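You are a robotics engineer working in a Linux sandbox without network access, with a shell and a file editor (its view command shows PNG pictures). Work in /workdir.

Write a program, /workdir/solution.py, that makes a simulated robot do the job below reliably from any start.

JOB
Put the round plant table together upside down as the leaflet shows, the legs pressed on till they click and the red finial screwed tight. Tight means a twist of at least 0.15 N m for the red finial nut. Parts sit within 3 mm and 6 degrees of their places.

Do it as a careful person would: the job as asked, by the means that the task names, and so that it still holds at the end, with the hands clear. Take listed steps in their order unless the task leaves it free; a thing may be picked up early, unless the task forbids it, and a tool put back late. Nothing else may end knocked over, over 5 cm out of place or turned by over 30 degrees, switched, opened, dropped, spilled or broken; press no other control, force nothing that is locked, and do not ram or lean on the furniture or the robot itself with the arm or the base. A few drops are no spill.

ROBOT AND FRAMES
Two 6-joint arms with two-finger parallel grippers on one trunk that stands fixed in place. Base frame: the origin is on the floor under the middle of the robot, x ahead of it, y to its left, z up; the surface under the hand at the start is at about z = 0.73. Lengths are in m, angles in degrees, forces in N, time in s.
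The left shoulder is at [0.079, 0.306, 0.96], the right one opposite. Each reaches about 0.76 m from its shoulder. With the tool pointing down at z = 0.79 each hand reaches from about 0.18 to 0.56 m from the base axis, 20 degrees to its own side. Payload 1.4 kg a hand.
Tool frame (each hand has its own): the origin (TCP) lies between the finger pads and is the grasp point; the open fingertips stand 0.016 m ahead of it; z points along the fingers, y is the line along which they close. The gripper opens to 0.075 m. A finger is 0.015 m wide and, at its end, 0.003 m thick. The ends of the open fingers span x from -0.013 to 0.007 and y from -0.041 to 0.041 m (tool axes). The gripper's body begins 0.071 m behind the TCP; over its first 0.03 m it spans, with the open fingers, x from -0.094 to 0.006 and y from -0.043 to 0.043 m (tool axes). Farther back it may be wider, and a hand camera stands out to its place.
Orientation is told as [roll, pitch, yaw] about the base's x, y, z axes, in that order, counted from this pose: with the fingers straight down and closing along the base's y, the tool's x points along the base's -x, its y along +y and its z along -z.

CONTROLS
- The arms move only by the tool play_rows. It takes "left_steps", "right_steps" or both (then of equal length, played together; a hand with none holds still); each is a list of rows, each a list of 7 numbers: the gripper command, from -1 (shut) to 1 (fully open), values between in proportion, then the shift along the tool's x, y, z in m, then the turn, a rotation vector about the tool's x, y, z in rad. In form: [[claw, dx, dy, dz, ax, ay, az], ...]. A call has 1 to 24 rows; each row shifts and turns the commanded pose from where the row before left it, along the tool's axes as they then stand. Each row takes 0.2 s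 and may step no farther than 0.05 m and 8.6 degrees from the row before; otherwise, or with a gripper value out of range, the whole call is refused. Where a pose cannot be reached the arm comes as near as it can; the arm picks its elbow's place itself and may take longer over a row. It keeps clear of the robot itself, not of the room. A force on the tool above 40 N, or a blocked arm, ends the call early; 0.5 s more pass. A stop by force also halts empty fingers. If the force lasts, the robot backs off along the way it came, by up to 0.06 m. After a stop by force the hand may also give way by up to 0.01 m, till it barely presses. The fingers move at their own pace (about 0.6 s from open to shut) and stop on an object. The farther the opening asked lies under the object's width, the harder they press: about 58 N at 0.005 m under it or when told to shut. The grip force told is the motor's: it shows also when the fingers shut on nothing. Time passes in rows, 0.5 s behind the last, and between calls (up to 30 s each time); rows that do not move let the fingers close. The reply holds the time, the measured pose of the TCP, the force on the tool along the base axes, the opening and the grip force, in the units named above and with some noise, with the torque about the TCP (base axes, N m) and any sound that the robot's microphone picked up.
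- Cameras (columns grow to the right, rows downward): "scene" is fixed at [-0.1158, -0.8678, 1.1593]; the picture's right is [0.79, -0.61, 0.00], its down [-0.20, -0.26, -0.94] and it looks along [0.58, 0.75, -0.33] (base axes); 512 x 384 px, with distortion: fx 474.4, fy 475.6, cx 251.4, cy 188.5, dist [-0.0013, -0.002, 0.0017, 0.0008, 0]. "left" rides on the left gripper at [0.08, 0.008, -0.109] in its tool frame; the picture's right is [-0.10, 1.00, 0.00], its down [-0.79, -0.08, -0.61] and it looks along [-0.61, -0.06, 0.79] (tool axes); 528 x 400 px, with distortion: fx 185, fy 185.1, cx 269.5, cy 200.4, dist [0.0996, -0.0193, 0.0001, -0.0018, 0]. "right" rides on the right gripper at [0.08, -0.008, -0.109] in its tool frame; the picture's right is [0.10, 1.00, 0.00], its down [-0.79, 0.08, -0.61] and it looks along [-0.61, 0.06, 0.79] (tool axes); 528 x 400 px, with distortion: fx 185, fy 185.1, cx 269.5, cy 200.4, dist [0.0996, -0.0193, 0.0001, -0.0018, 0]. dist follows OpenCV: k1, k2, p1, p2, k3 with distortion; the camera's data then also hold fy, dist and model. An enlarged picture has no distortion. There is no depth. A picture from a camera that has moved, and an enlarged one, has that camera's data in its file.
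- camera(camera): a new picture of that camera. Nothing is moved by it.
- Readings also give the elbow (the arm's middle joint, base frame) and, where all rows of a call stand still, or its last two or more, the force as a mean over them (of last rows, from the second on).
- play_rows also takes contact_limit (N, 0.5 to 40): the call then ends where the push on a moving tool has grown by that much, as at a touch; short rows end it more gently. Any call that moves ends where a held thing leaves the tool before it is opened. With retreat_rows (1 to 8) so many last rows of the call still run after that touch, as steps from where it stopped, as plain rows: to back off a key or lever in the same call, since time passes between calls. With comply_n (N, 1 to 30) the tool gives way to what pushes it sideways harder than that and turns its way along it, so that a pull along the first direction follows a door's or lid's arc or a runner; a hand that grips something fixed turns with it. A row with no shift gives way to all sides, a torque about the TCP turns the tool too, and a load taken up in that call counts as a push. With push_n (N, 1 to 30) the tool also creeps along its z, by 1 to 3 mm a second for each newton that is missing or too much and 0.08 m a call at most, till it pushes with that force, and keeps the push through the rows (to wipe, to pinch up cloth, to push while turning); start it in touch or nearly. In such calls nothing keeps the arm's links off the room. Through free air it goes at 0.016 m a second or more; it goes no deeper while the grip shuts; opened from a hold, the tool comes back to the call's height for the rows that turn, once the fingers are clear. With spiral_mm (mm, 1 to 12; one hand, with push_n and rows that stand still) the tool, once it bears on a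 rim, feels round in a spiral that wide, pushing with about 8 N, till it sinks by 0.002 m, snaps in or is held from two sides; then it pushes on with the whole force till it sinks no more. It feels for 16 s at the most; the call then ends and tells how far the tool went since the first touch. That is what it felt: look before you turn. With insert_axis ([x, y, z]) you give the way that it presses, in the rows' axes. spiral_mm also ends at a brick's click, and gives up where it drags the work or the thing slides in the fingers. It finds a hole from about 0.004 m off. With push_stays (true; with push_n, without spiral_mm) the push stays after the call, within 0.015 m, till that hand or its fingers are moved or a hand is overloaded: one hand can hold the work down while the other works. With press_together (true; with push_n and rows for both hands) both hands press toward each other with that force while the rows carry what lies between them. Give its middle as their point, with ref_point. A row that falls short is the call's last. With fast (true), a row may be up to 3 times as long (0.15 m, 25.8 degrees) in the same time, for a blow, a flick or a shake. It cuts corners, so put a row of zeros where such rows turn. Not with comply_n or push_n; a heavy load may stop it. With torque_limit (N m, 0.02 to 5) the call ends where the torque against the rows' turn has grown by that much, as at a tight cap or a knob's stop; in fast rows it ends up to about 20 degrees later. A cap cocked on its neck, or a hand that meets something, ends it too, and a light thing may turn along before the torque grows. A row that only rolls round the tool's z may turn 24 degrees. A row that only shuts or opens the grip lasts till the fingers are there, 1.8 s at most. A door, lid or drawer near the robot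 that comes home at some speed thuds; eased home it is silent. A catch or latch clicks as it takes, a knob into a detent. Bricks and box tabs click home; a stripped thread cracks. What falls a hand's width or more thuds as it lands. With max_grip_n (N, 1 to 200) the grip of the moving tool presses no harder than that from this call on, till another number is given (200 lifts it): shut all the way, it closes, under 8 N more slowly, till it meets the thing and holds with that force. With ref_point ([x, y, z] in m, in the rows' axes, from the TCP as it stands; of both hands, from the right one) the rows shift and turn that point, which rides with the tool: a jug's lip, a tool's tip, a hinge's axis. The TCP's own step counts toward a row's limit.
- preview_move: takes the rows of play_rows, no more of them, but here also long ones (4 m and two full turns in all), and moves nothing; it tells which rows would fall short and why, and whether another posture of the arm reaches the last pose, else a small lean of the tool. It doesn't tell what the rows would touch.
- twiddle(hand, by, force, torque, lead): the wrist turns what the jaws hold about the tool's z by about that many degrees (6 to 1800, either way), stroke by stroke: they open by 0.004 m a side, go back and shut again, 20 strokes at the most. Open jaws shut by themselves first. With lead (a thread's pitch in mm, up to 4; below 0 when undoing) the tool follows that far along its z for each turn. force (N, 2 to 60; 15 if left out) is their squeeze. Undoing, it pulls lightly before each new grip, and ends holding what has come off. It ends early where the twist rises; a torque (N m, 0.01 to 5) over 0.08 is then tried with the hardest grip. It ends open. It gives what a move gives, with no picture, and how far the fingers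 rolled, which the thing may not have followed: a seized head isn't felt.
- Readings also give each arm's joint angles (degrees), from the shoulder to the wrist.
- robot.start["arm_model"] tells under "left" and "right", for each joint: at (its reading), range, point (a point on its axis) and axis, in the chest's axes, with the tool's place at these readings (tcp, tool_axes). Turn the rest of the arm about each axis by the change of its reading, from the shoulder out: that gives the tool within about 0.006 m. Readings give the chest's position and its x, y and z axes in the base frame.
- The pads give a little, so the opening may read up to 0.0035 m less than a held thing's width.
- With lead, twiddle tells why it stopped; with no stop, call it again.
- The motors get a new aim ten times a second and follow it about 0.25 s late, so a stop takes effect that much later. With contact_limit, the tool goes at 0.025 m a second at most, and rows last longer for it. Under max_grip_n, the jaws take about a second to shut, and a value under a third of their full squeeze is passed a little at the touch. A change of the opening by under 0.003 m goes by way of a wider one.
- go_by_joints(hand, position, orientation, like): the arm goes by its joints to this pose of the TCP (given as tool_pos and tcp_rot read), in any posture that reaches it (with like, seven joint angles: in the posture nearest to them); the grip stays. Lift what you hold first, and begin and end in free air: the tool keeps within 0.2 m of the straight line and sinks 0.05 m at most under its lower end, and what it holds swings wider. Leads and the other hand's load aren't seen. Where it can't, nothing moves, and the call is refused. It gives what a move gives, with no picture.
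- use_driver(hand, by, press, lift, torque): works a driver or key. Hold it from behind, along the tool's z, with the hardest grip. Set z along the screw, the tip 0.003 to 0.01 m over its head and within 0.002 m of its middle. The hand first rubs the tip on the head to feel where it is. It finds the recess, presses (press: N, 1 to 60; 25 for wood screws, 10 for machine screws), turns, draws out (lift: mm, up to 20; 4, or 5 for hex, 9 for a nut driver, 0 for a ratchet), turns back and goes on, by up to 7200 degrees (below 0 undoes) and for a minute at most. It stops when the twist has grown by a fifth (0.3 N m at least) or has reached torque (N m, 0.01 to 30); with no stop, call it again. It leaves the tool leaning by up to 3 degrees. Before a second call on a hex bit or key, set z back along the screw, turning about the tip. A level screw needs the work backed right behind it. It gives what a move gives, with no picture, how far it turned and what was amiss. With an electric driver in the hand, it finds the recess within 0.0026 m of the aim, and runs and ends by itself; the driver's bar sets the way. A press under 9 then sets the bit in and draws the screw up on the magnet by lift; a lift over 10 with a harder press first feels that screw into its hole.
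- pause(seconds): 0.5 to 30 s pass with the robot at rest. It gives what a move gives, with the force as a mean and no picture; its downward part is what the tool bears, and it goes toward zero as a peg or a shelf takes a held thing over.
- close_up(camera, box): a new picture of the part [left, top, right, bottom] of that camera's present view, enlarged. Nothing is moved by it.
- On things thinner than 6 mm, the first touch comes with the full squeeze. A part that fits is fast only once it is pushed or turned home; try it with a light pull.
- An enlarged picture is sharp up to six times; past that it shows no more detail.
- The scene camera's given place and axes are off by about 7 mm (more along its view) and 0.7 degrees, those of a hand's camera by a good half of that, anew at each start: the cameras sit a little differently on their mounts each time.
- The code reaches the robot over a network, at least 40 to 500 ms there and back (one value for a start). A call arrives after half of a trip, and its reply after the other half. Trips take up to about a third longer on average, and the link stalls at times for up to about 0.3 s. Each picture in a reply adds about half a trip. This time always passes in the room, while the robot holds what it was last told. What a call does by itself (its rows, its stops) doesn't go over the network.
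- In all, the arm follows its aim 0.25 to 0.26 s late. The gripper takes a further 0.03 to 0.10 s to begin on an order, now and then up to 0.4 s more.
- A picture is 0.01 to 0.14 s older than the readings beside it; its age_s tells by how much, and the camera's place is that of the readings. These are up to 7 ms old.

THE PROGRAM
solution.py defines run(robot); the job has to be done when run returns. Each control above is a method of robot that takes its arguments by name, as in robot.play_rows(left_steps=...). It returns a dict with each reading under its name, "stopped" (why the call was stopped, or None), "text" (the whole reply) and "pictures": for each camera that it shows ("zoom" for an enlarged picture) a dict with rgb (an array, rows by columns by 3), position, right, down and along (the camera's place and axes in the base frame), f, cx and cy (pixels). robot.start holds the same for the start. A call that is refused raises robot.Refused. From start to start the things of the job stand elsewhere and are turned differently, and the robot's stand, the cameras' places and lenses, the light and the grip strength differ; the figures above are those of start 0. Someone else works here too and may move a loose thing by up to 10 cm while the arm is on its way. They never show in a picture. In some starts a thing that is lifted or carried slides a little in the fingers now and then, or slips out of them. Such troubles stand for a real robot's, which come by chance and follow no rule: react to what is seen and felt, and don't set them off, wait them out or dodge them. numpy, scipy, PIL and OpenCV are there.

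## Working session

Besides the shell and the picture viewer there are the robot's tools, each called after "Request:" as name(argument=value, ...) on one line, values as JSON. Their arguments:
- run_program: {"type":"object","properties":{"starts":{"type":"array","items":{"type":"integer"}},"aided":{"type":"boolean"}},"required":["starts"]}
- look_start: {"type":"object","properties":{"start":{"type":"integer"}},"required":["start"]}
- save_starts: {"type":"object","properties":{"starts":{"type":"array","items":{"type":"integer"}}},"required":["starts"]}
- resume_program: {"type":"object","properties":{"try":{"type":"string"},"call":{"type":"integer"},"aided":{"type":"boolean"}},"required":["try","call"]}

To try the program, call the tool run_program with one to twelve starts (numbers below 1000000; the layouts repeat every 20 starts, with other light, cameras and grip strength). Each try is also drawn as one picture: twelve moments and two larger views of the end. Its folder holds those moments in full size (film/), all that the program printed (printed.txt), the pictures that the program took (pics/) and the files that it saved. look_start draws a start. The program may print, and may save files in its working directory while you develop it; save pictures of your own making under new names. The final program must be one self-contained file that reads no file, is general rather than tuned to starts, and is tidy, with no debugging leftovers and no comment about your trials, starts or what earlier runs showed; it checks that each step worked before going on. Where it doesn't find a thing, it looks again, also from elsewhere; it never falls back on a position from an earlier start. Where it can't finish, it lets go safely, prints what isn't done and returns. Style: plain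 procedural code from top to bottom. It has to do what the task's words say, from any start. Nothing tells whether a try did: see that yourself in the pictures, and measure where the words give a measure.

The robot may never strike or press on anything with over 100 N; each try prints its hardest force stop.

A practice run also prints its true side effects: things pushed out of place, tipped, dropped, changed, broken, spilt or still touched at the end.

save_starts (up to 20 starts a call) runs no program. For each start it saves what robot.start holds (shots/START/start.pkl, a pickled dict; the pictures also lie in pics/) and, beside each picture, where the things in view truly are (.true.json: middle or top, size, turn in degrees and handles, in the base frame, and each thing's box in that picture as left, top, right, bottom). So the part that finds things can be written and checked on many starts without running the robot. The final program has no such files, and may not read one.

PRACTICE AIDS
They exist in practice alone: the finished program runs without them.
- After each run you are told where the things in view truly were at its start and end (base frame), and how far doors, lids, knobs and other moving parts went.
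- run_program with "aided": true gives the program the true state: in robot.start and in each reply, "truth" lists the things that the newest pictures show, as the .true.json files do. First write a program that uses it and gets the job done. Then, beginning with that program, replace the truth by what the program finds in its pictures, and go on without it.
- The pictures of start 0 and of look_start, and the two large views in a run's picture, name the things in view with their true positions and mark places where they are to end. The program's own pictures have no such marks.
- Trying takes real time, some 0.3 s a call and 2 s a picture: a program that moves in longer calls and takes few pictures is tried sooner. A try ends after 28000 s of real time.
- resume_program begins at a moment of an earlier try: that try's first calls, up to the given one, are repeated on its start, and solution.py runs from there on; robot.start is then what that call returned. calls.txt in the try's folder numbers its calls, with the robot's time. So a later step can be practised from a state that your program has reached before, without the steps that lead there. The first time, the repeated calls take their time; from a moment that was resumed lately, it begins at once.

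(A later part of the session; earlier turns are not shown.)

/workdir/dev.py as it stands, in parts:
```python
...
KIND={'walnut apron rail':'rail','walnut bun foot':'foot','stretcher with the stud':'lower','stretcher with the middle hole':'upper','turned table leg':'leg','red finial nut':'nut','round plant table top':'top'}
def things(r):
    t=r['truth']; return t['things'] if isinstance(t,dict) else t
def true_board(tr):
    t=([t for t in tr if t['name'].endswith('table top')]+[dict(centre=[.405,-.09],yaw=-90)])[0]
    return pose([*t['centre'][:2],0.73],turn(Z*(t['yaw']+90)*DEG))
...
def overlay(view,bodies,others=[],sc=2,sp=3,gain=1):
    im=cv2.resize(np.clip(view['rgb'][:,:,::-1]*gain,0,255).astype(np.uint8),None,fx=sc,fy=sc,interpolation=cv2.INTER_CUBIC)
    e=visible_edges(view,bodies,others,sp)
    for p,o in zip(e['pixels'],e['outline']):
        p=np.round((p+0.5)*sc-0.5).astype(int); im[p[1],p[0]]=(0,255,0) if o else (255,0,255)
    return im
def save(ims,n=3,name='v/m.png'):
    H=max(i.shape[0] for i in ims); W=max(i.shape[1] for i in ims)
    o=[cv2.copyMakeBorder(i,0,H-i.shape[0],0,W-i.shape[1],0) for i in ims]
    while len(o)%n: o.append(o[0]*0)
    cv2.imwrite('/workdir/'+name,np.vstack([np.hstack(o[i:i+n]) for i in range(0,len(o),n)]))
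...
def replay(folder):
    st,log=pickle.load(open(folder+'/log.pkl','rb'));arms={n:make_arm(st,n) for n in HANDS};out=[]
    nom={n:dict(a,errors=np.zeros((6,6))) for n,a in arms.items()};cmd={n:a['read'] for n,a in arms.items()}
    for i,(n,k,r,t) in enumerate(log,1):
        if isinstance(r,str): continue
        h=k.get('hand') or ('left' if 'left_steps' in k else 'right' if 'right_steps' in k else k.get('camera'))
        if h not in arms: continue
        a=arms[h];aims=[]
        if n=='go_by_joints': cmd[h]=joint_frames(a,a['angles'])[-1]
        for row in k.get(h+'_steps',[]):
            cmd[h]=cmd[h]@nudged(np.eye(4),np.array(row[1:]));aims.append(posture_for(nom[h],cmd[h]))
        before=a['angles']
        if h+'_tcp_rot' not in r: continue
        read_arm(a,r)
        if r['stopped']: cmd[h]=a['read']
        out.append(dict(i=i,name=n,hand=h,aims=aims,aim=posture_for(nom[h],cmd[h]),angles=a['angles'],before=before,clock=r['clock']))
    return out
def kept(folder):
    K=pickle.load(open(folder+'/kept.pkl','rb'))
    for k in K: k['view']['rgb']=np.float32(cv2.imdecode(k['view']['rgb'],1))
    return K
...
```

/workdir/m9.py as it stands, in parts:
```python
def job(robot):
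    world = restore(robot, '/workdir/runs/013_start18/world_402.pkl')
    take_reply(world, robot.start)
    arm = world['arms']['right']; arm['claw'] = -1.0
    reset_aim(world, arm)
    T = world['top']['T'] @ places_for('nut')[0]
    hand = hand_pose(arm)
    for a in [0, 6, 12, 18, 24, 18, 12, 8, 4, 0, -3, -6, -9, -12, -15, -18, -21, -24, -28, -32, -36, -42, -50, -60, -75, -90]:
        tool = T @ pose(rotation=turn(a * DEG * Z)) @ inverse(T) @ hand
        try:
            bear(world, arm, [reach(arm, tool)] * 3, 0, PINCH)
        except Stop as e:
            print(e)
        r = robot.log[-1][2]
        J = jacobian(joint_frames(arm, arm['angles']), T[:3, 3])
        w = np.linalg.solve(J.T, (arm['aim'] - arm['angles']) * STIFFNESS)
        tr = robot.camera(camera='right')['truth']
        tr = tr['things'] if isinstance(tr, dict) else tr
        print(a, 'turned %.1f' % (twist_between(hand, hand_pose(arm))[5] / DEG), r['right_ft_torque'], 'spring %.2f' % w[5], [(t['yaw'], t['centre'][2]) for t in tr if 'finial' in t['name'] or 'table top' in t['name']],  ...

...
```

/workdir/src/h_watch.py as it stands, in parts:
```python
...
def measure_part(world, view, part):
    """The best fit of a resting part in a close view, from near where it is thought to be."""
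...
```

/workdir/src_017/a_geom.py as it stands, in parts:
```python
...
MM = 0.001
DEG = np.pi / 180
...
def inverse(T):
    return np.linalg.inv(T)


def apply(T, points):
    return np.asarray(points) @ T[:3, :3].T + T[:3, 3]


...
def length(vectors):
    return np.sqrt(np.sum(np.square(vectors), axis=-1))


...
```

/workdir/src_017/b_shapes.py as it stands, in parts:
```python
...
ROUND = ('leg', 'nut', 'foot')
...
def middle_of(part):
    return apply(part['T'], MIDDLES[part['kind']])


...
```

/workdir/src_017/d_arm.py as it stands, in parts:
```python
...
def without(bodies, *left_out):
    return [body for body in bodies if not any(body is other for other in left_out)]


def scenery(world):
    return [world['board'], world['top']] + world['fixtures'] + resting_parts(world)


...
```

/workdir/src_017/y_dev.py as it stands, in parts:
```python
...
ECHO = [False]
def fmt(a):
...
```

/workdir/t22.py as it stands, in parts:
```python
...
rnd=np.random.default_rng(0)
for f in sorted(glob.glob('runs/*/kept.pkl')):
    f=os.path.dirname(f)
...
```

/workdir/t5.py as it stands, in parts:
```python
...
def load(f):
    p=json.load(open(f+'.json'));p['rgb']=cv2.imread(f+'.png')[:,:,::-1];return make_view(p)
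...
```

Request:
run_program(starts=[40,41,42,43,45,47,49,54,55,59], aided=true)

```text
start 40: the program ran to its end; ended at 57 s after 35 calls; force stops 0; side effects: none; picture: runs/018_start40/film.png
truly, at the start (base frame, m): walnut apron rail middle [0.58, -0.478, 0.751], turned 172.0 degrees; walnut bun foot middle [0.243, -0.015, 0.744], turned 17.0 degrees; walnut apron rail middle [0.548, -0.317, 0.754], turned 30.0 degrees; walnut bun foot middle [0.46, 0.361, 0.74], turned 6.0 degrees; walnut apron rail middle [0.443, -0.358, 0.754], turned 175.0 degrees; walnut bun foot middle [0.423, 0.18, 0.749], turned 14.0 degrees; walnut apron rail middle [0.578, -0.417, 0.751], turned 21.0 degrees; walnut bun foot middle [0.594, 0.216, 0.74], turned 19.0 degrees; stretcher with the stud middle [0.37, -0.355, 0.756], turned -90.0 degrees; stretcher with the middle hole middle [0.305, -0.355, 0.753], turned -90.0 degrees; turned table leg middle [0.49, 0.265, 0.817], turned -90.0 degrees; turned table leg middle [0.49, 0.203, 0.817], turned -90.0 degrees; turned table leg middle [0.49, 0.141, 0.817], turned -90.0 degrees; turned table leg middle [0.49, 0.079, 0.817], turned -90.0 degrees; red finial nut middle [0.259, 0.264, 0.748], turned -81.0 degrees; round plant table top middle [0.405, -0.09, 0.755], turned -90.0 degrees
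truly, at the end (base frame, m): walnut apron rail middle [0.58, -0.478, 0.751], turned 172.0 degrees; walnut bun foot middle [0.243, -0.015, 0.744], turned 17.0 degrees; walnut apron rail middle [0.548, -0.317, 0.754], turned 30.0 degrees; walnut bun foot middle [0.46, 0.361, 0.74], turned 6.0 degrees; walnut apron rail middle [0.443, -0.358, 0.754], turned 175.0 degrees; walnut bun foot middle [0.423, 0.18, 0.749], turned 14.0 degrees; walnut apron rail middle [0.578, -0.417, 0.751], turned 21.0 degrees; walnut bun foot middle [0.594, 0.216, 0.74], turned 19.0 degrees; stretcher with the stud middle [0.37, -0.355, 0.756], turned -90.0 degrees; stretcher with the middle hole middle [0.305, -0.355, 0.753], turned -90.0 degrees; turned table leg middle [0.49, 0.265, 0.817], turned -90.0 degrees; turned table leg middle [0.49, 0.203, 0.817], turned -90.0 degrees; turned table leg middle [0.49, 0.141, 0.817], turned -90.0 degrees; turned table leg middle [0.49, 0.079, 0.817], turned -90.0 degrees; round plant table top middle [0.405, -0.09, 0.755], turned -90.0 degrees; plant table leaflet middle [0.691, -0.055, 0.863], turned -93.0 degrees
missing [] [15.8, 8]
the rail is not where it was
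the foot is not where it was
calls 35 pics 20 real 79 cpu 13

start 41: the program ran to its end; ended at 92 s after 41 calls; force stops 0; side effects: none; picture: runs/018_start41/film.png
truly, at the start (base frame, m): walnut apron rail middle [0.351, -0.31, 0.754], turned -79.0 degrees; walnut bun foot middle [0.31, 0.12, 0.749], turned -29.0 degrees; walnut apron rail middle [0.416, -0.232, 0.754], turned -179.0 degrees; walnut bun foot middle [0.593, 0.262, 0.74], turned -18.0 degrees; walnut apron rail middle [0.212, -0.33, 0.745], turned -142.0 degrees; walnut bun foot middle [0.199, 0.0, 0.74], turned 145.0 degrees; walnut apron rail middle [0.548, -0.519, 0.745], turned 53.0 degrees; walnut bun foot middle [0.241, 0.127, 0.74], turned -46.0 degrees; stretcher with the stud middle [0.397, -0.401, 0.752], turned -89.0 degrees; stretcher with the middle hole middle [0.574, -0.276, 0.736], turned 94.0 degrees; turned table leg middle [0.49, 0.265, 0.817], turned -90.0 degrees; turned table leg middle [0.49, 0.203, 0.817], turned -90.0 degrees; turned table leg middle [0.49, 0.141, 0.817], turned -90.0 degrees; turned table leg middle [0.49, 0.079, 0.817], turned -90.0 degrees; red finial nut middle [0.33, 0.271, 0.748], turned 28.0 degrees; round plant table top middle [0.405, -0.09, 0.755], turned -90.0 degrees
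truly, at the end (base frame, m): walnut apron rail middle [0.351, -0.31, 0.754], turned -79.0 degrees; walnut bun foot middle [0.31, 0.12, 0.749], turned -29.0 degrees; walnut apron rail middle [0.416, -0.232, 0.754], turned -179.0 degrees; walnut bun foot middle [0.593, 0.262, 0.74], turned -18.0 degrees; walnut apron rail middle [0.212, -0.33, 0.745], turned -142.0 degrees; walnut bun foot middle [0.199, 0.0, 0.74], turned 145.0 degrees; walnut apron rail middle [0.548, -0.519, 0.745], turned 53.0 degrees; stretcher with the stud middle [0.397, -0.401, 0.752], turned -89.0 degrees; stretcher with the middle hole middle [0.574, -0.276, 0.736], turned 94.0 degrees; turned table leg middle [0.49, 0.265, 0.817], turned -90.0 degrees; turned table leg middle [0.49, 0.203, 0.817], turned -90.0 degrees; turned table leg middle [0.49, 0.141, 0.817], turned -90.0 degrees; turned table leg middle [0.49, 0.079, 0.817], turned -90.0 degrees; red finial nut middle [0.33, 0.271, 0.748], turned 28.0 degrees; yellow cloth middle [0.56, 0.429, 0.746], its own corners [[0.547, 0.525, 0.731], [0.475, 0.428, 0.731], [0.547, 0.339, 0.738], [0.656, 0.505, 0.732]], 30% lying open; round plant table top middle [0.405, -0.09, 0.755], turned -90.0 degrees
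missing [] [36.1, 16]
calls 41 pics 22 real 109 cpu 13

start 42: the program ran to its end; ended at 70 s after 42 calls; force stops 0; side effects: none; picture: runs/018_start42/film.png
truly, at the start (base frame, m): walnut apron rail middle [0.415, -0.531, 0.736], turned -23.0 degrees; walnut bun foot middle [0.297, 0.374, 0.74], turned 74.0 degrees; walnut apron rail middle [0.396, -0.407, 0.754], turned 90.0 degrees; walnut bun foot middle [0.572, 0.289, 0.74], turned 46.0 degrees; walnut apron rail middle [0.256, -0.187, 0.754], turned 95.0 degrees; walnut bun foot middle [0.213, -0.106, 0.74], turned 38.0 degrees; walnut apron rail middle [0.452, -0.354, 0.754], turned 125.0 degrees; walnut bun foot middle [0.569, 0.109, 0.743], turned -67.0 degrees; stretcher with the stud middle [0.48, -0.263, 0.752], turned -4.0 degrees; stretcher with the middle hole middle [0.306, -0.318, 0.745], turned -179.0 degrees; turned table leg middle [0.49, 0.265, 0.817], turned -90.0 degrees; turned table leg middle [0.49, 0.203, 0.817], turned -90.0 degrees; turned table leg middle [0.49, 0.141, 0.817], turned -90.0 degrees; turned table leg middle [0.49, 0.079, 0.817], turned -90.0 degrees; red finial nut middle [0.566, 0.054, 0.743], turned -174.0 degrees; round plant table top middle [0.405, -0.09, 0.755], turned -90.0 degrees
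truly, at the end (base frame, m): walnut apron rail middle [0.415, -0.531, 0.736], turned -23.0 degrees; walnut bun foot middle [0.297, 0.374, 0.74], turned 74.0 degrees; walnut apron rail middle [0.396, -0.407, 0.754], turned 90.0 degrees; walnut bun foot middle [0.572, 0.289, 0.74], turned 46.0 degrees; walnut apron rail middle [0.256, -0.187, 0.754], turned 95.0 degrees; walnut bun foot middle [0.213, -0.106, 0.74], turned 38.0 degrees; walnut apron rail middle [0.452, -0.354, 0.754], turned 125.0 degrees; walnut bun foot middle [0.569, 0.109, 0.743], turned -67.0 degrees; stretcher with the stud middle [0.48, -0.263, 0.752], turned -4.0 degrees; stretcher with the middle hole middle [0.306, -0.318, 0.745], turned -179.0 degrees; turned table leg middle [0.49, 0.265, 0.817], turned -90.0 degrees; turned table leg middle [0.49, 0.203, 0.817], turned -90.0 degrees; turned table leg middle [0.49, 0.141, 0.817], turned -90.0 degrees; turned table leg middle [0.49, 0.079, 0.817], turned -90.0 degrees; red finial nut middle [0.566, 0.054, 0.743], turned -174.0 degrees; yellow cloth middle [0.56, 0.429, 0.746], its own corners [[0.547, 0.525, 0.731], [0.475, 0.428, 0.731], [0.547, 0.339, 0.738], [0.656, 0.505, 0.732]], 30% lying open
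missing [] [3.3, 4]
calls 42 pics 26 real 93 cpu 12

start 43: the program ran to its end; ended at 82 s after 51 calls; force stops 0; side effects: none; picture: runs/018_start43/film.png
truly, at the start (base frame, m): walnut apron rail middle [0.579, -0.245, 0.745], turned -90.0 degrees; walnut apron rail middle [0.529, -0.516, 0.736], turned 16.0 degrees; walnut apron rail middle [0.576, -0.425, 0.736], turned -93.0 degrees; walnut bun foot middle [0.313, 0.076, 0.749], turned 53.0 degrees; walnut apron rail middle [0.363, -0.247, 0.754], turned 10.0 degrees; walnut bun foot middle [0.443, 0.203, 0.749], turned -171.0 degrees; stretcher with the stud middle [0.206, -0.263, 0.739], turned 88.0 degrees; stretcher with the middle hole middle [0.353, -0.396, 0.746], turned -124.0 degrees; turned table leg middle [0.49, 0.265, 0.817], turned -90.0 degrees; turned table leg middle [0.49, 0.203, 0.817], turned -90.0 degrees; turned table leg middle [0.49, 0.141, 0.817], turned -90.0 degrees; turned table leg middle [0.49, 0.079, 0.817], turned -90.0 degrees; red finial nut middle [0.352, 0.368, 0.739], turned 99.0 degrees; round plant table top middle [0.405, -0.09, 0.755], turned -90.0 degrees; plant table parts board middle [0.405, -0.09, 0.74], turned -90.0 degrees; yellow cloth middle [0.56, 0.429, 0.746], its own corners [[0.547, 0.525, 0.731], [0.475, 0.428, 0.731], [0.547, 0.339, 0.738], [0.656, 0.505, 0.732]], 30% lying open
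truly, at the end (base frame, m): walnut apron rail middle [0.579, -0.245, 0.745], turned -90.0 degrees; walnut bun foot middle [0.564, 0.217, 0.744], turned 25.0 degrees; walnut apron rail middle [0.529, -0.516, 0.736], turned 16.0 degrees; walnut bun foot middle [0.536, 0.161, 0.749], turned 0.0 degrees; walnut apron rail middle [0.576, -0.425, 0.736], turned -93.0 degrees; walnut apron rail middle [0.363, -0.247, 0.754], turned 10.0 degrees; walnut bun foot middle [0.443, 0.203, 0.749], turned -171.0 degrees; stretcher with the stud middle [0.206, -0.263, 0.739], turned 88.0 degrees; stretcher with the middle hole middle [0.353, -0.396, 0.746], turned -124.0 degrees; turned table leg middle [0.49, 0.265, 0.817], turned -90.0 degrees; turned table leg middle [0.49, 0.203, 0.817], turned -90.0 degrees; turned table leg middle [0.49, 0.141, 0.817], turned -90.0 degrees; turned table leg middle [0.49, 0.079, 0.817], turned -90.0 degrees; yellow cloth middle [0.56, 0.429, 0.746], its own corners [[0.547, 0.525, 0.731], [0.475, 0.428, 0.731], [0.547, 0.339, 0.738], [0.656, 0.505, 0.732]], 30% lying open; plant table leaflet middle [0.729, -0.074, 0.863], turned -90.0 degrees; round plant table top middle [0.405, -0.09, 0.755], turned -90.0 degrees
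missing [] [24.1, 14]
calls 51 pics 29 real 105 cpu 16

start 45: the program ran to its end; ended at 49 s after 30 calls; force stops 0; side effects: none; picture: runs/018_start45/film.png
truly, at the start (base frame, m): walnut apron rail middle [0.316, -0.319, 0.736], turned -77.0 degrees; walnut bun foot middle [0.45, 0.151, 0.749], turned 176.0 degrees; walnut apron rail middle [0.625, -0.477, 0.754], turned 47.0 degrees; walnut bun foot middle [0.468, 0.353, 0.74], turned -105.0 degrees; walnut apron rail middle [0.682, -0.332, 0.736], turned 77.0 degrees; walnut bun foot middle [0.529, 0.117, 0.749], turned 118.0 degrees; walnut apron rail middle [0.517, -0.268, 0.754], turned -108.0 degrees; walnut bun foot middle [0.673, 0.018, 0.74], turned -103.0 degrees; stretcher with the stud middle [0.47, -0.355, 0.756], turned -90.0 degrees; stretcher with the middle hole middle [0.405, -0.355, 0.753], turned -90.0 degrees; turned table leg middle [0.59, 0.265, 0.817], turned -90.0 degrees; turned table leg middle [0.59, 0.203, 0.817], turned -90.0 degrees; turned table leg middle [0.59, 0.141, 0.817], turned -90.0 degrees; turned table leg middle [0.59, 0.079, 0.817], turned -90.0 degrees; red finial nut middle [0.318, 0.092, 0.739], turned 46.0 degrees; round plant table top middle [0.505, -0.09, 0.755], turned -90.0 degrees
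truly, at the end (base frame, m): walnut apron rail middle [0.316, -0.319, 0.736], turned -77.0 degrees; walnut bun foot middle [0.45, 0.151, 0.749], turned 176.0 degrees; walnut apron rail middle [0.625, -0.477, 0.754], turned 47.0 degrees; walnut bun foot middle [0.468, 0.353, 0.74], turned -105.0 degrees; walnut apron rail middle [0.682, -0.332, 0.736], turned 77.0 degrees; walnut bun foot middle [0.529, 0.117, 0.749], turned 118.0 degrees; walnut apron rail middle [0.517, -0.268, 0.754], turned -108.0 degrees; walnut bun foot middle [0.673, 0.018, 0.74], turned -103.0 degrees; stretcher with the stud middle [0.47, -0.355, 0.756], turned -90.0 degrees; stretcher with the middle hole middle [0.405, -0.355, 0.753], turned -90.0 degrees; turned table leg middle [0.59, 0.265, 0.817], turned -90.0 degrees; turned table leg middle [0.59, 0.203, 0.817], turned -90.0 degrees; turned table leg middle [0.59, 0.141, 0.817], turned -90.0 degrees; turned table leg middle [0.59, 0.079, 0.817], turned -90.0 degrees; red finial nut middle [0.318, 0.092, 0.739], turned 46.0 degrees; round plant table top middle [0.505, -0.09, 0.755], turned -90.0 degrees
missing [] [9.6, 6]
calls 30 pics 17 real 67 cpu 10

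start 47: the program ran to its end; ended at 73 s after 39 calls; force stops 0; side effects: none; picture: runs/018_start47/film.png
truly, at the start (base frame, m): walnut apron rail middle [0.22, 0.208, 0.75], turned 20.0 degrees; walnut bun foot middle [0.216, 0.482, 0.74], turned 172.0 degrees; walnut apron rail middle [0.444, -0.046, 0.753], turned 127.0 degrees; walnut bun foot middle [0.573, 0.531, 0.74], turned 18.0 degrees; walnut apron rail middle [0.458, 0.197, 0.754], turned 164.0 degrees; walnut bun foot middle [0.223, 0.388, 0.74], turned 37.0 degrees; walnut apron rail middle [0.686, 0.0, 0.745], turned 126.0 degrees; walnut bun foot middle [0.572, 0.365, 0.74], turned 19.0 degrees; stretcher with the stud middle [0.37, 0.095, 0.756], turned -90.0 degrees; stretcher with the middle hole middle [0.305, 0.095, 0.753], turned -90.0 degrees; turned table leg middle [0.49, 0.715, 0.817], turned -90.0 degrees; turned table leg middle [0.49, 0.653, 0.817], turned -90.0 degrees; turned table leg middle [0.49, 0.591, 0.817], turned -90.0 degrees; turned table leg middle [0.49, 0.529, 0.817], turned -90.0 degrees; red finial nut middle [0.277, 0.62, 0.748], turned -27.0 degrees; round plant table top middle [0.405, 0.36, 0.755], turned -90.0 degrees
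truly, at the end (base frame, m): walnut apron rail middle [0.22, 0.208, 0.75], turned 20.0 degrees; walnut bun foot middle [0.216, 0.482, 0.74], turned 172.0 degrees; walnut apron rail middle [0.444, -0.046, 0.753], turned 127.0 degrees; walnut bun foot middle [0.573, 0.531, 0.74], turned 18.0 degrees; walnut apron rail middle [0.458, 0.197, 0.754], turned 164.0 degrees; walnut bun foot middle [0.223, 0.388, 0.74], turned 37.0 degrees; walnut apron rail middle [0.686, 0.0, 0.745], turned 126.0 degrees; walnut bun foot middle [0.572, 0.365, 0.74], turned 19.0 degrees; stretcher with the stud middle [0.37, 0.095, 0.756], turned -90.0 degrees; stretcher with the middle hole middle [0.305, 0.095, 0.753], turned -90.0 degrees; turned table leg middle [0.49, 0.715, 0.817], turned -90.0 degrees; turned table leg middle [0.49, 0.653, 0.817], turned -90.0 degrees; turned table leg middle [0.49, 0.591, 0.817], turned -90.0 degrees; turned table leg middle [0.49, 0.529, 0.817], turned -90.0 degrees; red finial nut middle [0.277, 0.62, 0.748], turned -27.0 degrees; round plant table top middle [0.405, 0.36, 0.755], turned -90.0 degrees
missing [] [9.3, 6]
calls 39 pics 23 real 93 cpu 11

start 49: the program ran to its end; ended at 27 s after 17 calls; force stops 0; side effects: none; picture: runs/018_start49/film.png
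truly, at the start (base frame, m): walnut apron rail middle [0.458, 0.103, 0.754], turned 137.0 degrees; walnut bun foot middle [0.316, 0.555, 0.749], turned -14.0 degrees; walnut apron rail middle [0.546, 0.155, 0.754], turned -89.0 degrees; walnut bun foot middle [0.578, 0.513, 0.74], turned -109.0 degrees; walnut apron rail middle [0.266, 0.095, 0.754], turned -95.0 degrees; walnut bun foot middle [0.433, 0.617, 0.749], turned -31.0 degrees; walnut apron rail middle [0.429, -0.039, 0.754], turned -84.0 degrees; walnut bun foot middle [0.28, 0.627, 0.749], turned 4.0 degrees; stretcher with the stud middle [0.219, 0.154, 0.739], turned -90.0 degrees; stretcher with the middle hole middle [0.567, -0.008, 0.746], turned -29.0 degrees; turned table leg middle [0.49, 0.715, 0.817], turned -90.0 degrees; turned table leg middle [0.49, 0.653, 0.817], turned -90.0 degrees; turned table leg middle [0.49, 0.591, 0.817], turned -90.0 degrees; turned table leg middle [0.49, 0.529, 0.817], turned -90.0 degrees; red finial nut middle [0.216, 0.58, 0.739], turned -140.0 degrees; round plant table top middle [0.405, 0.36, 0.755], turned -90.0 degrees
truly, at the end (base frame, m): walnut apron rail middle [0.458, 0.103, 0.754], turned 137.0 degrees; walnut bun foot middle [0.316, 0.555, 0.749], turned -14.0 degrees; walnut apron rail middle [0.546, 0.155, 0.754], turned -89.0 degrees; walnut bun foot middle [0.578, 0.513, 0.74], turned -109.0 degrees; walnut apron rail middle [0.266, 0.095, 0.754], turned -95.0 degrees; walnut bun foot middle [0.433, 0.617, 0.749], turned -31.0 degrees; walnut apron rail middle [0.429, -0.039, 0.754], turned -84.0 degrees; walnut bun foot middle [0.28, 0.627, 0.749], turned 4.0 degrees; stretcher with the stud middle [0.219, 0.154, 0.739], turned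 -90.0 degrees; stretcher with the middle hole middle [0.567, -0.008, 0.746], turned -29.0 degrees; turned table leg middle [0.49, 0.715, 0.817], turned -90.0 degrees; turned table leg middle [0.49, 0.653, 0.817], turned -90.0 degrees; turned table leg middle [0.49, 0.591, 0.817], turned -90.0 degrees; turned table leg middle [0.49, 0.529, 0.817], turned -90.0 degrees; red finial nut middle [0.216, 0.58, 0.739], turned -140.0 degrees; plant table leaflet middle [0.731, 0.374, 0.863], turned -94.0 degrees
missing [] [2.7, 4]
calls 17 pics 10 real 36 cpu 6

start 54: the program ran to its end; ended at 43 s after 28 calls; force stops 0; side effects: none; picture: runs/018_start54/film.png
truly, at the start (base frame, m): walnut apron rail middle [0.588, -0.108, 0.736], turned -83.0 degrees; walnut bun foot middle [0.293, 0.091, 0.749], turned 0.0 degrees; walnut apron rail middle [0.249, -0.341, 0.753], turned 128.0 degrees; walnut bun foot middle [0.481, 0.376, 0.74], turned 171.0 degrees; walnut apron rail middle [0.583, 0.021, 0.736], turned 77.0 degrees; walnut bun foot middle [0.353, 0.198, 0.749], turned -91.0 degrees; walnut apron rail middle [0.579, -0.495, 0.736], turned -98.0 degrees; walnut bun foot middle [0.377, 0.095, 0.749], turned -117.0 degrees; stretcher with the stud middle [0.348, -0.337, 0.753], turned 91.0 degrees; stretcher with the middle hole middle [0.22, -0.101, 0.736], turned 79.0 degrees; turned table leg middle [0.49, 0.265, 0.817], turned -90.0 degrees; turned table leg middle [0.49, 0.203, 0.817], turned -90.0 degrees; turned table leg middle [0.49, 0.141, 0.817], turned -90.0 degrees; turned table leg middle [0.49, 0.079, 0.817], turned -90.0 degrees; red finial nut middle [0.279, 0.282, 0.748], turned -139.0 degrees; round plant table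 top middle [0.405, -0.09, 0.755], turned -90.0 degrees
truly, at the end (base frame, m): walnut apron rail middle [0.588, -0.108, 0.736], turned -83.0 degrees; walnut bun foot middle [0.293, 0.091, 0.749], turned 0.0 degrees; walnut apron rail middle [0.249, -0.341, 0.753], turned 128.0 degrees; walnut bun foot middle [0.481, 0.376, 0.74], turned 171.0 degrees; walnut apron rail middle [0.583, 0.021, 0.736], turned 77.0 degrees; walnut bun foot middle [0.353, 0.198, 0.749], turned -91.0 degrees; walnut apron rail middle [0.579, -0.495, 0.736], turned -98.0 degrees; walnut bun foot middle [0.377, 0.095, 0.749], turned -117.0 degrees; stretcher with the stud middle [0.348, -0.337, 0.753], turned 91.0 degrees; stretcher with the middle hole middle [0.22, -0.101, 0.736], turned 79.0 degrees; turned table leg middle [0.49, 0.265, 0.817], turned -90.0 degrees; turned table leg middle [0.49, 0.203, 0.817], turned -90.0 degrees; turned table leg middle [0.49, 0.141, 0.817], turned -90.0 degrees; turned table leg middle [0.49, 0.079, 0.817], turned -90.0 degrees; red finial nut middle [0.279, 0.282, 0.748], turned -139.0 degrees; round plant table top middle [0.405, -0.09, 0.755], turned -90.0 degrees
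missing [] [9.7, 6]
the foot is not where it was
calls 28 pics 17 real 58 cpu 10

start 55: the program ran to its end; ended at 79 s after 45 calls; force stops 0; side effects: none; picture: runs/018_start55/film.png
truly, at the start (base frame, m): walnut apron rail middle [0.551, -0.262, 0.754], turned 85.0 degrees; walnut bun foot middle [0.422, 0.337, 0.74], turned -131.0 degrees; walnut apron rail middle [0.576, -0.38, 0.751], turned -169.0 degrees; walnut bun foot middle [0.606, 0.18, 0.74], turned -134.0 degrees; walnut apron rail middle [0.267, -0.344, 0.754], turned -81.0 degrees; walnut bun foot middle [0.352, 0.339, 0.74], turned 25.0 degrees; walnut apron rail middle [0.59, -0.477, 0.736], turned 91.0 degrees; walnut bun foot middle [0.279, 0.205, 0.749], turned -103.0 degrees; stretcher with the stud middle [0.386, -0.359, 0.754], turned -103.0 degrees; stretcher with the middle hole middle [0.305, -0.355, 0.753], turned -90.0 degrees; turned table leg middle [0.49, 0.265, 0.817], turned -90.0 degrees; turned table leg middle [0.49, 0.203, 0.817], turned -90.0 degrees; turned table leg middle [0.49, 0.141, 0.817], turned -90.0 degrees; turned table leg middle [0.49, 0.079, 0.817], turned -90.0 degrees; red finial nut middle [0.567, 0.232, 0.743], turned -18.0 degrees; round plant table top middle [0.405, -0.09, 0.755], turned -90.0 degrees
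truly, at the end (base frame, m): walnut bun foot middle [0.422, 0.337, 0.74], turned -131.0 degrees; walnut apron rail middle [0.576, -0.38, 0.751], turned -169.0 degrees; walnut bun foot middle [0.606, 0.18, 0.74], turned -134.0 degrees; walnut apron rail middle [0.267, -0.344, 0.754], turned -81.0 degrees; walnut bun foot middle [0.352, 0.339, 0.74], turned 25.0 degrees; walnut apron rail middle [0.59, -0.477, 0.736], turned 91.0 degrees; walnut bun foot middle [0.279, 0.205, 0.749], turned -103.0 degrees; stretcher with the stud middle [0.386, -0.359, 0.754], turned -103.0 degrees; stretcher with the middle hole middle [0.305, -0.355, 0.753], turned -90.0 degrees; turned table leg middle [0.49, 0.265, 0.817], turned -90.0 degrees; turned table leg middle [0.49, 0.203, 0.817], turned -90.0 degrees; turned table leg middle [0.49, 0.141, 0.817], turned -90.0 degrees; turned table leg middle [0.49, 0.079, 0.817], turned -90.0 degrees; red finial nut middle [0.567, 0.232, 0.743], turned -18.0 degrees; yellow cloth middle [0.56, 0.429, 0.746], its own corners [[0.547, 0.525, 0.731], [0.475, 0.428, 0.731], [0.547, 0.339, 0.738], [0.656, 0.505, 0.732]], 30% lying open; round plant table top middle [0.405, -0.09, 0.755], turned -90.0 degrees
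missing [] [31.1, 16]
calls 45 pics 26 real 93 cpu 16

start 59: the program ran to its end; ended at 25 s after 16 calls; force stops 0; side effects: none; picture: runs/018_start59/film.png
truly, at the start (base frame, m): walnut apron rail middle [0.576, -0.34, 0.736], turned -88.0 degrees; walnut bun foot middle [0.337, 0.238, 0.749], turned -143.0 degrees; walnut apron rail middle [0.425, -0.402, 0.754], turned 56.0 degrees; walnut bun foot middle [0.569, 0.311, 0.74], turned 103.0 degrees; walnut apron rail middle [0.207, -0.317, 0.745], turned -131.0 degrees; walnut bun foot middle [0.434, 0.136, 0.749], turned -87.0 degrees; walnut apron rail middle [0.662, -0.393, 0.745], turned -179.0 degrees; walnut bun foot middle [0.36, 0.073, 0.749], turned 22.0 degrees; stretcher with the stud middle [0.45, -0.255, 0.748], turned -2.0 degrees; stretcher with the middle hole middle [0.305, -0.355, 0.753], turned -90.0 degrees; turned table leg middle [0.49, 0.265, 0.817], turned -90.0 degrees; turned table leg middle [0.49, 0.203, 0.817], turned -90.0 degrees; turned table leg middle [0.49, 0.141, 0.817], turned -90.0 degrees; turned table leg middle [0.49, 0.079, 0.817], turned -90.0 degrees; red finial nut middle [0.202, 0.069, 0.739], turned -68.0 degrees; round plant table top middle [0.405, -0.09, 0.755], turned -90.0 degrees
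truly, at the end (base frame, m): walnut apron rail middle [0.576, -0.34, 0.736], turned -88.0 degrees; walnut bun foot middle [0.337, 0.238, 0.749], turned -143.0 degrees; walnut apron rail middle [0.425, -0.402, 0.754], turned 56.0 degrees; walnut bun foot middle [0.569, 0.311, 0.74], turned 103.0 degrees; walnut apron rail middle [0.207, -0.317, 0.745], turned -131.0 degrees; walnut bun foot middle [0.434, 0.136, 0.749], turned -87.0 degrees; walnut apron rail middle [0.662, -0.393, 0.745], turned -179.0 degrees; walnut bun foot middle [0.36, 0.073, 0.749], turned 22.0 degrees; stretcher with the stud middle [0.45, -0.255, 0.748], turned -2.0 degrees; stretcher with the middle hole middle [0.305, -0.355, 0.753], turned -90.0 degrees; turned table leg middle [0.49, 0.265, 0.817], turned -90.0 degrees; turned table leg middle [0.49, 0.203, 0.817], turned -90.0 degrees; turned table leg middle [0.49, 0.141, 0.817], turned -90.0 degrees; turned table leg middle [0.49, 0.079, 0.817], turned -90.0 degrees; yellow cloth middle [0.56, 0.429, 0.746], its own corners [[0.547, 0.525, 0.731], [0.475, 0.428, 0.731], [0.547, 0.339, 0.738], [0.656, 0.505, 0.732]], 30% lying open; round plant table top middle [0.405, -0.09, 0.755], turned -90.0 degrees
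missing [] [7.8, 6]
calls 16 pics 9 real 40 cpu 10
```

```bash
cd /workdir; export OMP_NUM_THREADS=1; cat > t26.py <<'E'
from dev import *
# collects the examine views with their truth
out=[]
for f in sorted(glob.glob('runs/*/kept.pkl')):
    f=os.path.dirname(f)
    if f<'runs/013': continue
    st,log=pickle.load(open(f+'/log.pkl','rb'))
    if 'truth' not in st or not any(t['name'].endswith('table top') for t in things(st)): continue
    for k in pickle.load(open(f+'/kept.pkl','rb')):
        if k['tag']!='examine': continue
        kind=k['part']['kind'];D=k['scenery'][0]['T']@inverse(true_board(things(st)))
        tr=[dict(t,c=apply(D,t['centre'])) for t in things(log[k['call']-1][2]) if KIND.get(t['name'])==kind]
        t=min(tr,key=lambda t:length(t['c']-middle_of(k['part'])),default=None)
        if t and length(t['c']-middle_of(k['part']))>0.035: t=None
        out.append(dict(k,truth=t,name=f[6:].replace('_start',':')+':%d'%k['call']))
pickle.dump(out,open('exam.pkl','wb'));print(len(out))
E
python3 t26.py; cat > t27.py <<'E'
from dev import *
import dev, multiprocessing as mp
K=pickle.load(open('exam.pkl','rb'));dev.keep=lambda *a,**k:0
def setup(k):
    part=k['part'];S=[part if b.get('kind')==part['kind'] and np.allclose(b['T'],part['T']) else b for b in k['scenery']]
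    w=dict(gains=k['gains'],board=S[0],top=S[1],fixtures=S[2:4],random=np.random.default_rng(0),parts=S[4:],arms={})
    return w,dict(k['view'],rgb=np.float32(cv2.imdecode(k['view']['rgb'],1))),part
def score(k,f):
    t=k['truth'];ok=f['share']-f['spill']>=0.5 if 'found' not in f else f['found']
    if t is None: return (9*ok,'%s FALSE part, accepted=%s'%(k['name'],ok)+' %s share %.2f col %.2f spill %.2f'%(f['kind'],f['share'],f['colour'],f['spill']))
    e=length(middle_of(f)-t['c'])/MM;tl=np.arccos(np.clip(f['T'][2,2],-1,1))/DEG
    dy=0 if f['kind'] in ROUND or abs(f['T'][2,0])>0.9 else (np.arctan2(f['T'][1,0],f['T'][0,0])/DEG-t['yaw']+90)%180-90
    return (max(e/3,abs(tl-t['tilt'])/(7 if f['kind'] in ROUND else 4),abs(dy)/3,9*(not ok)),'%s %s e%.1f tilt %.0f/%d dyaw %.0f share %.2f col %.2f spill %.2f seen %.2f holes %.1f %s'%(k['name'],f['kind'],e,tl,t['tilt'],dy,f['share'],f['colour'],f['spill'],f['seen'],f['holes'],'' if ok else 'REJ'))
def one(i):
    k=K[i];t=time.process_time()
    f=k['best'] if sys.argv[1]=='old' else measure_part(*setup(k))
    return score(k,f)+(time.process_time()-t,)
if __name__=='__main__':
    if sys.argv[1]=='show':
        ims=[];ECHO[0]=True
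        for n in sys.argv[2:]:
            k=[k for k in K if k['name']==n][0];w,v,p=setup(k);f=measure_part(w,v,p);print(score(k,f)[1],k['truth'] and fmt(k['truth']['c']))
            ims.append(overlay(v,[f],without(scenery(w),p)+v['hands'],sc=1,sp=3,gain=1.4))
        save(ims,min(3,len(ims)))
    else:
        I=[i for i,k in enumerate(K) if sys.argv[1]!='hard' or k['name']>'17' and k['part']['kind']!='leg']
        R=mp.Pool(2).map(one,I,4);s=np.array([r[0] for r in R])
        print(len(R),'bad',(s>1).sum(),'very',(s>2).sum(),'median %.2f'%np.median(s),'time %.1f'%np.mean([r[2] for r in R]))
        for r in R:
            if r[0]>float((sys.argv+[1])[2]): print(r[1])
E
python3 t27.py old 1.5
```

```text
244
244 bad 55 very 33 median 0.45 time 0.0
13:10:61 rail e1.6 tilt 4/0 dyaw -0 share 0.00 col 0.00 spill 0.00 seen 0.01 holes 0.0 REJ
13:10:65 rail e1.7 tilt 0/0 dyaw -1 share 0.00 col 0.00 spill 0.00 seen 0.01 holes 0.0 REJ
13:10:69 rail e1.5 tilt 0/0 dyaw -1 share 0.00 col 0.00 spill 0.00 seen 0.01 holes 0.0 REJ
13:10:73 rail e5.0 tilt 0/0 dyaw -0 share 0.00 col 0.00 spill 0.00 seen 0.01 holes 0.0 REJ
13:18:31 rail e5.3 tilt 4/0 dyaw 0 share 0.92 col 0.96 spill 0.00 seen 1.00 holes 0.0 
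17:20:14 rail e6.8 tilt 5/0 dyaw 0 share 0.92 col 0.94 spill 0.00 seen 1.00 holes 0.0 
17:21:58 rail e5.2 tilt 4/0 dyaw -0 share 0.88 col 0.98 spill 0.00 seen 1.00 holes 0.0 
17:21:104 rail e4.9 tilt 7/0 dyaw -0 share 0.72 col 0.98 spill 0.05 seen 0.99 holes 0.0 
17:22:64 rail e8.1 tilt 5/0 dyaw 2 share 0.92 col 0.95 spill 0.00 seen 1.00 holes 0.0 
17:22:316 nut e1.9 tilt 18/30 dyaw 0 share 0.82 col 0.83 spill 0.00 seen 0.91 holes 0.0 
17:27:139 rail e7.6 tilt 5/0 dyaw -1 share 0.92 col 0.96 spill 0.00 seen 1.00 holes 0.0 
17:27:145 rail e9.1 tilt 5/0 dyaw -1 share 0.92 col 0.95 spill 0.00 seen 1.00 holes 0.0 
17:27:148 rail e12.7 tilt 6/0 dyaw -1 share 0.80 col 0.91 spill 0.00 seen 1.00 holes 0.0 
17:28:36 rail e29.7 tilt 167/0 dyaw -8 share 0.68 col 0.20 spill 0.01 seen 0.66 holes 1.0 
17:28:39 rail e35.5 tilt 164/0 dyaw -10 share 0.56 col -0.18 spill 0.00 seen 0.43 holes 1.0 
17:28:42 rail e14.3 tilt 163/8 dyaw 1 share 0.64 col -0.53 spill 0.00 seen 0.47 holes 1.0 
17:34:34 rail e10.3 tilt 12/90 dyaw -1 share 0.52 col 0.87 spill 0.36 seen 1.00 holes 0.0 REJ
17:34:44 rail e14.2 tilt 69/90 dyaw 12 share 0.57 col 0.64 spill 0.25 seen 1.00 holes 0.0 REJ
17:34:52 rail e17.3 tilt 91/90 dyaw 0 share 0.68 col 0.00 spill 0.15 seen 1.00 holes 0.0 
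17:34:55 rail e31.5 tilt 83/90 dyaw 0 share 0.56 col -0.04 spill 0.14 seen 1.00 holes 0.0 REJ
17:34:62 rail e14.5 tilt 84/90 dyaw 27 share 0.45 col 0.45 spill 0.12 seen 1.00 holes 0.0 REJ
18:40:18 rail e22.2 tilt 75/8 dyaw 74 share 0.27 col -0.68 spill 0.04 seen 0.84 holes 0.0 REJ
18:41:19 FALSE part, accepted=True lower share 0.91 col 0.89 spill 0.00
18:41:22 FALSE part, accepted=True upper share 0.87 col 0.93 spill 0.01
18:41:27 FALSE part, accepted=True upper share 0.88 col 0.96 spill 0.00
18:42:36 foot e1.9 tilt 71/24 dyaw 0 share 0.92 col 0.91 spill 0.00 seen 0.48 holes 0.0 
18:43:30 rail e32.2 tilt 100/90 dyaw 6 share 0.81 col 0.67 spill 0.00 seen 1.00 holes 0.0 
18:43:34 rail e38.6 tilt 92/90 dyaw 4 share 0.65 col 0.23 spill 0.11 seen 1.00 holes 0.0 
18:45:16 rail e7.0 tilt 126/90 dyaw 0 share 0.75 col 0.92 spill 0.00 seen 1.00 holes 0.0 
18:45:19 rail e2.2 tilt 51/90 dyaw -0 share 0.80 col 0.95 spill 0.01 seen 1.00 holes 0.0 
18:49:11 upper e5.5 tilt 7/6 dyaw -0 share 0.90 col 0.98 spill 0.00 seen 1.00 holes 3.0 
18:54:9 FALSE part, accepted=True upper share 0.90 col 0.90 spill 0.00
18:54:22 rail e5.7 tilt 9/15 dyaw 1 share 0.85 col 0.49 spill 0.01 seen 1.00 holes 0.0 
18:54:28 FALSE part, accepted=True rail share 0.62 col -0.00 spill 0.00
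18:55:33 rail e5.5 tilt 2/0 dyaw -0 share 0.92 col 0.96 spill 0.00 seen 0.98 holes 0.0 
18:55:36 rail e10.8 tilt 153/8 dyaw -2 share 0.75 col 0.88 spill 0.00 seen 1.00 holes 0.2 
18:55:39 rail e21.9 tilt 9/8 dyaw -2 share 0.64 col 0.70 spill 0.00 seen 0.89 holes 0.0 
18:55:42 FALSE part, accepted=True rail share 0.66 col -0.00 spill 0.00
18:55:45 nut e2.7 tilt 79/30 dyaw 0 share 0.82 col 0.97 spill 0.00 seen 1.00 holes 0.0 
18:59:16 foot e7.2 tilt 1/0 dyaw 0 share 0.86 col 0.81 spill 0.00 seen 1.00 holes 0.0 
```

```bash
cd /workdir; export OMP_NUM_THREADS=1; sed -i "s/for t in things(log\[k\['call'\]-1\]\[2\]) if/for t in things(log[k['call']-1][2])+things(log[k['call']-2][2]) if/" t26.py; python3 t26.py; python3 t27.py old 8 | grep FALSE; cat > t28.py <<'E'
from dev import *
K={k['name']:k for k in pickle.load(open('exam.pkl','rb'))};ims=[]
for n in sys.argv[1:]:
    k=K[n];v=dict(k['view'],rgb=np.float32(cv2.imdecode(k['view']['rgb'],1)))
    im=overlay(v,[k['part'],k['scenery'][0]],v['hands'],sc=1,sp=2,gain=1.3);cv2.putText(im,n,(5,15),0,0.5,(255,255,255));ims.append(im)
save(ims,3)
E
python3 t28.py 17:28:36 18:40:18 18:43:30 18:45:16 18:54:28 18:55:36 18:55:42 18:55:45 18:59:16
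```

```text
244
18:41:19 FALSE part, accepted=True lower share 0.91 col 0.89 spill 0.00
18:41:22 FALSE part, accepted=True upper share 0.87 col 0.93 spill 0.01
18:41:27 FALSE part, accepted=True upper share 0.88 col 0.96 spill 0.00
18:54:9 FALSE part, accepted=True upper share 0.90 col 0.90 spill 0.00
18:54:28 FALSE part, accepted=True rail share 0.62 col -0.00 spill 0.00
18:55:42 FALSE part, accepted=True rail share 0.66 col -0.00 spill 0.00
```

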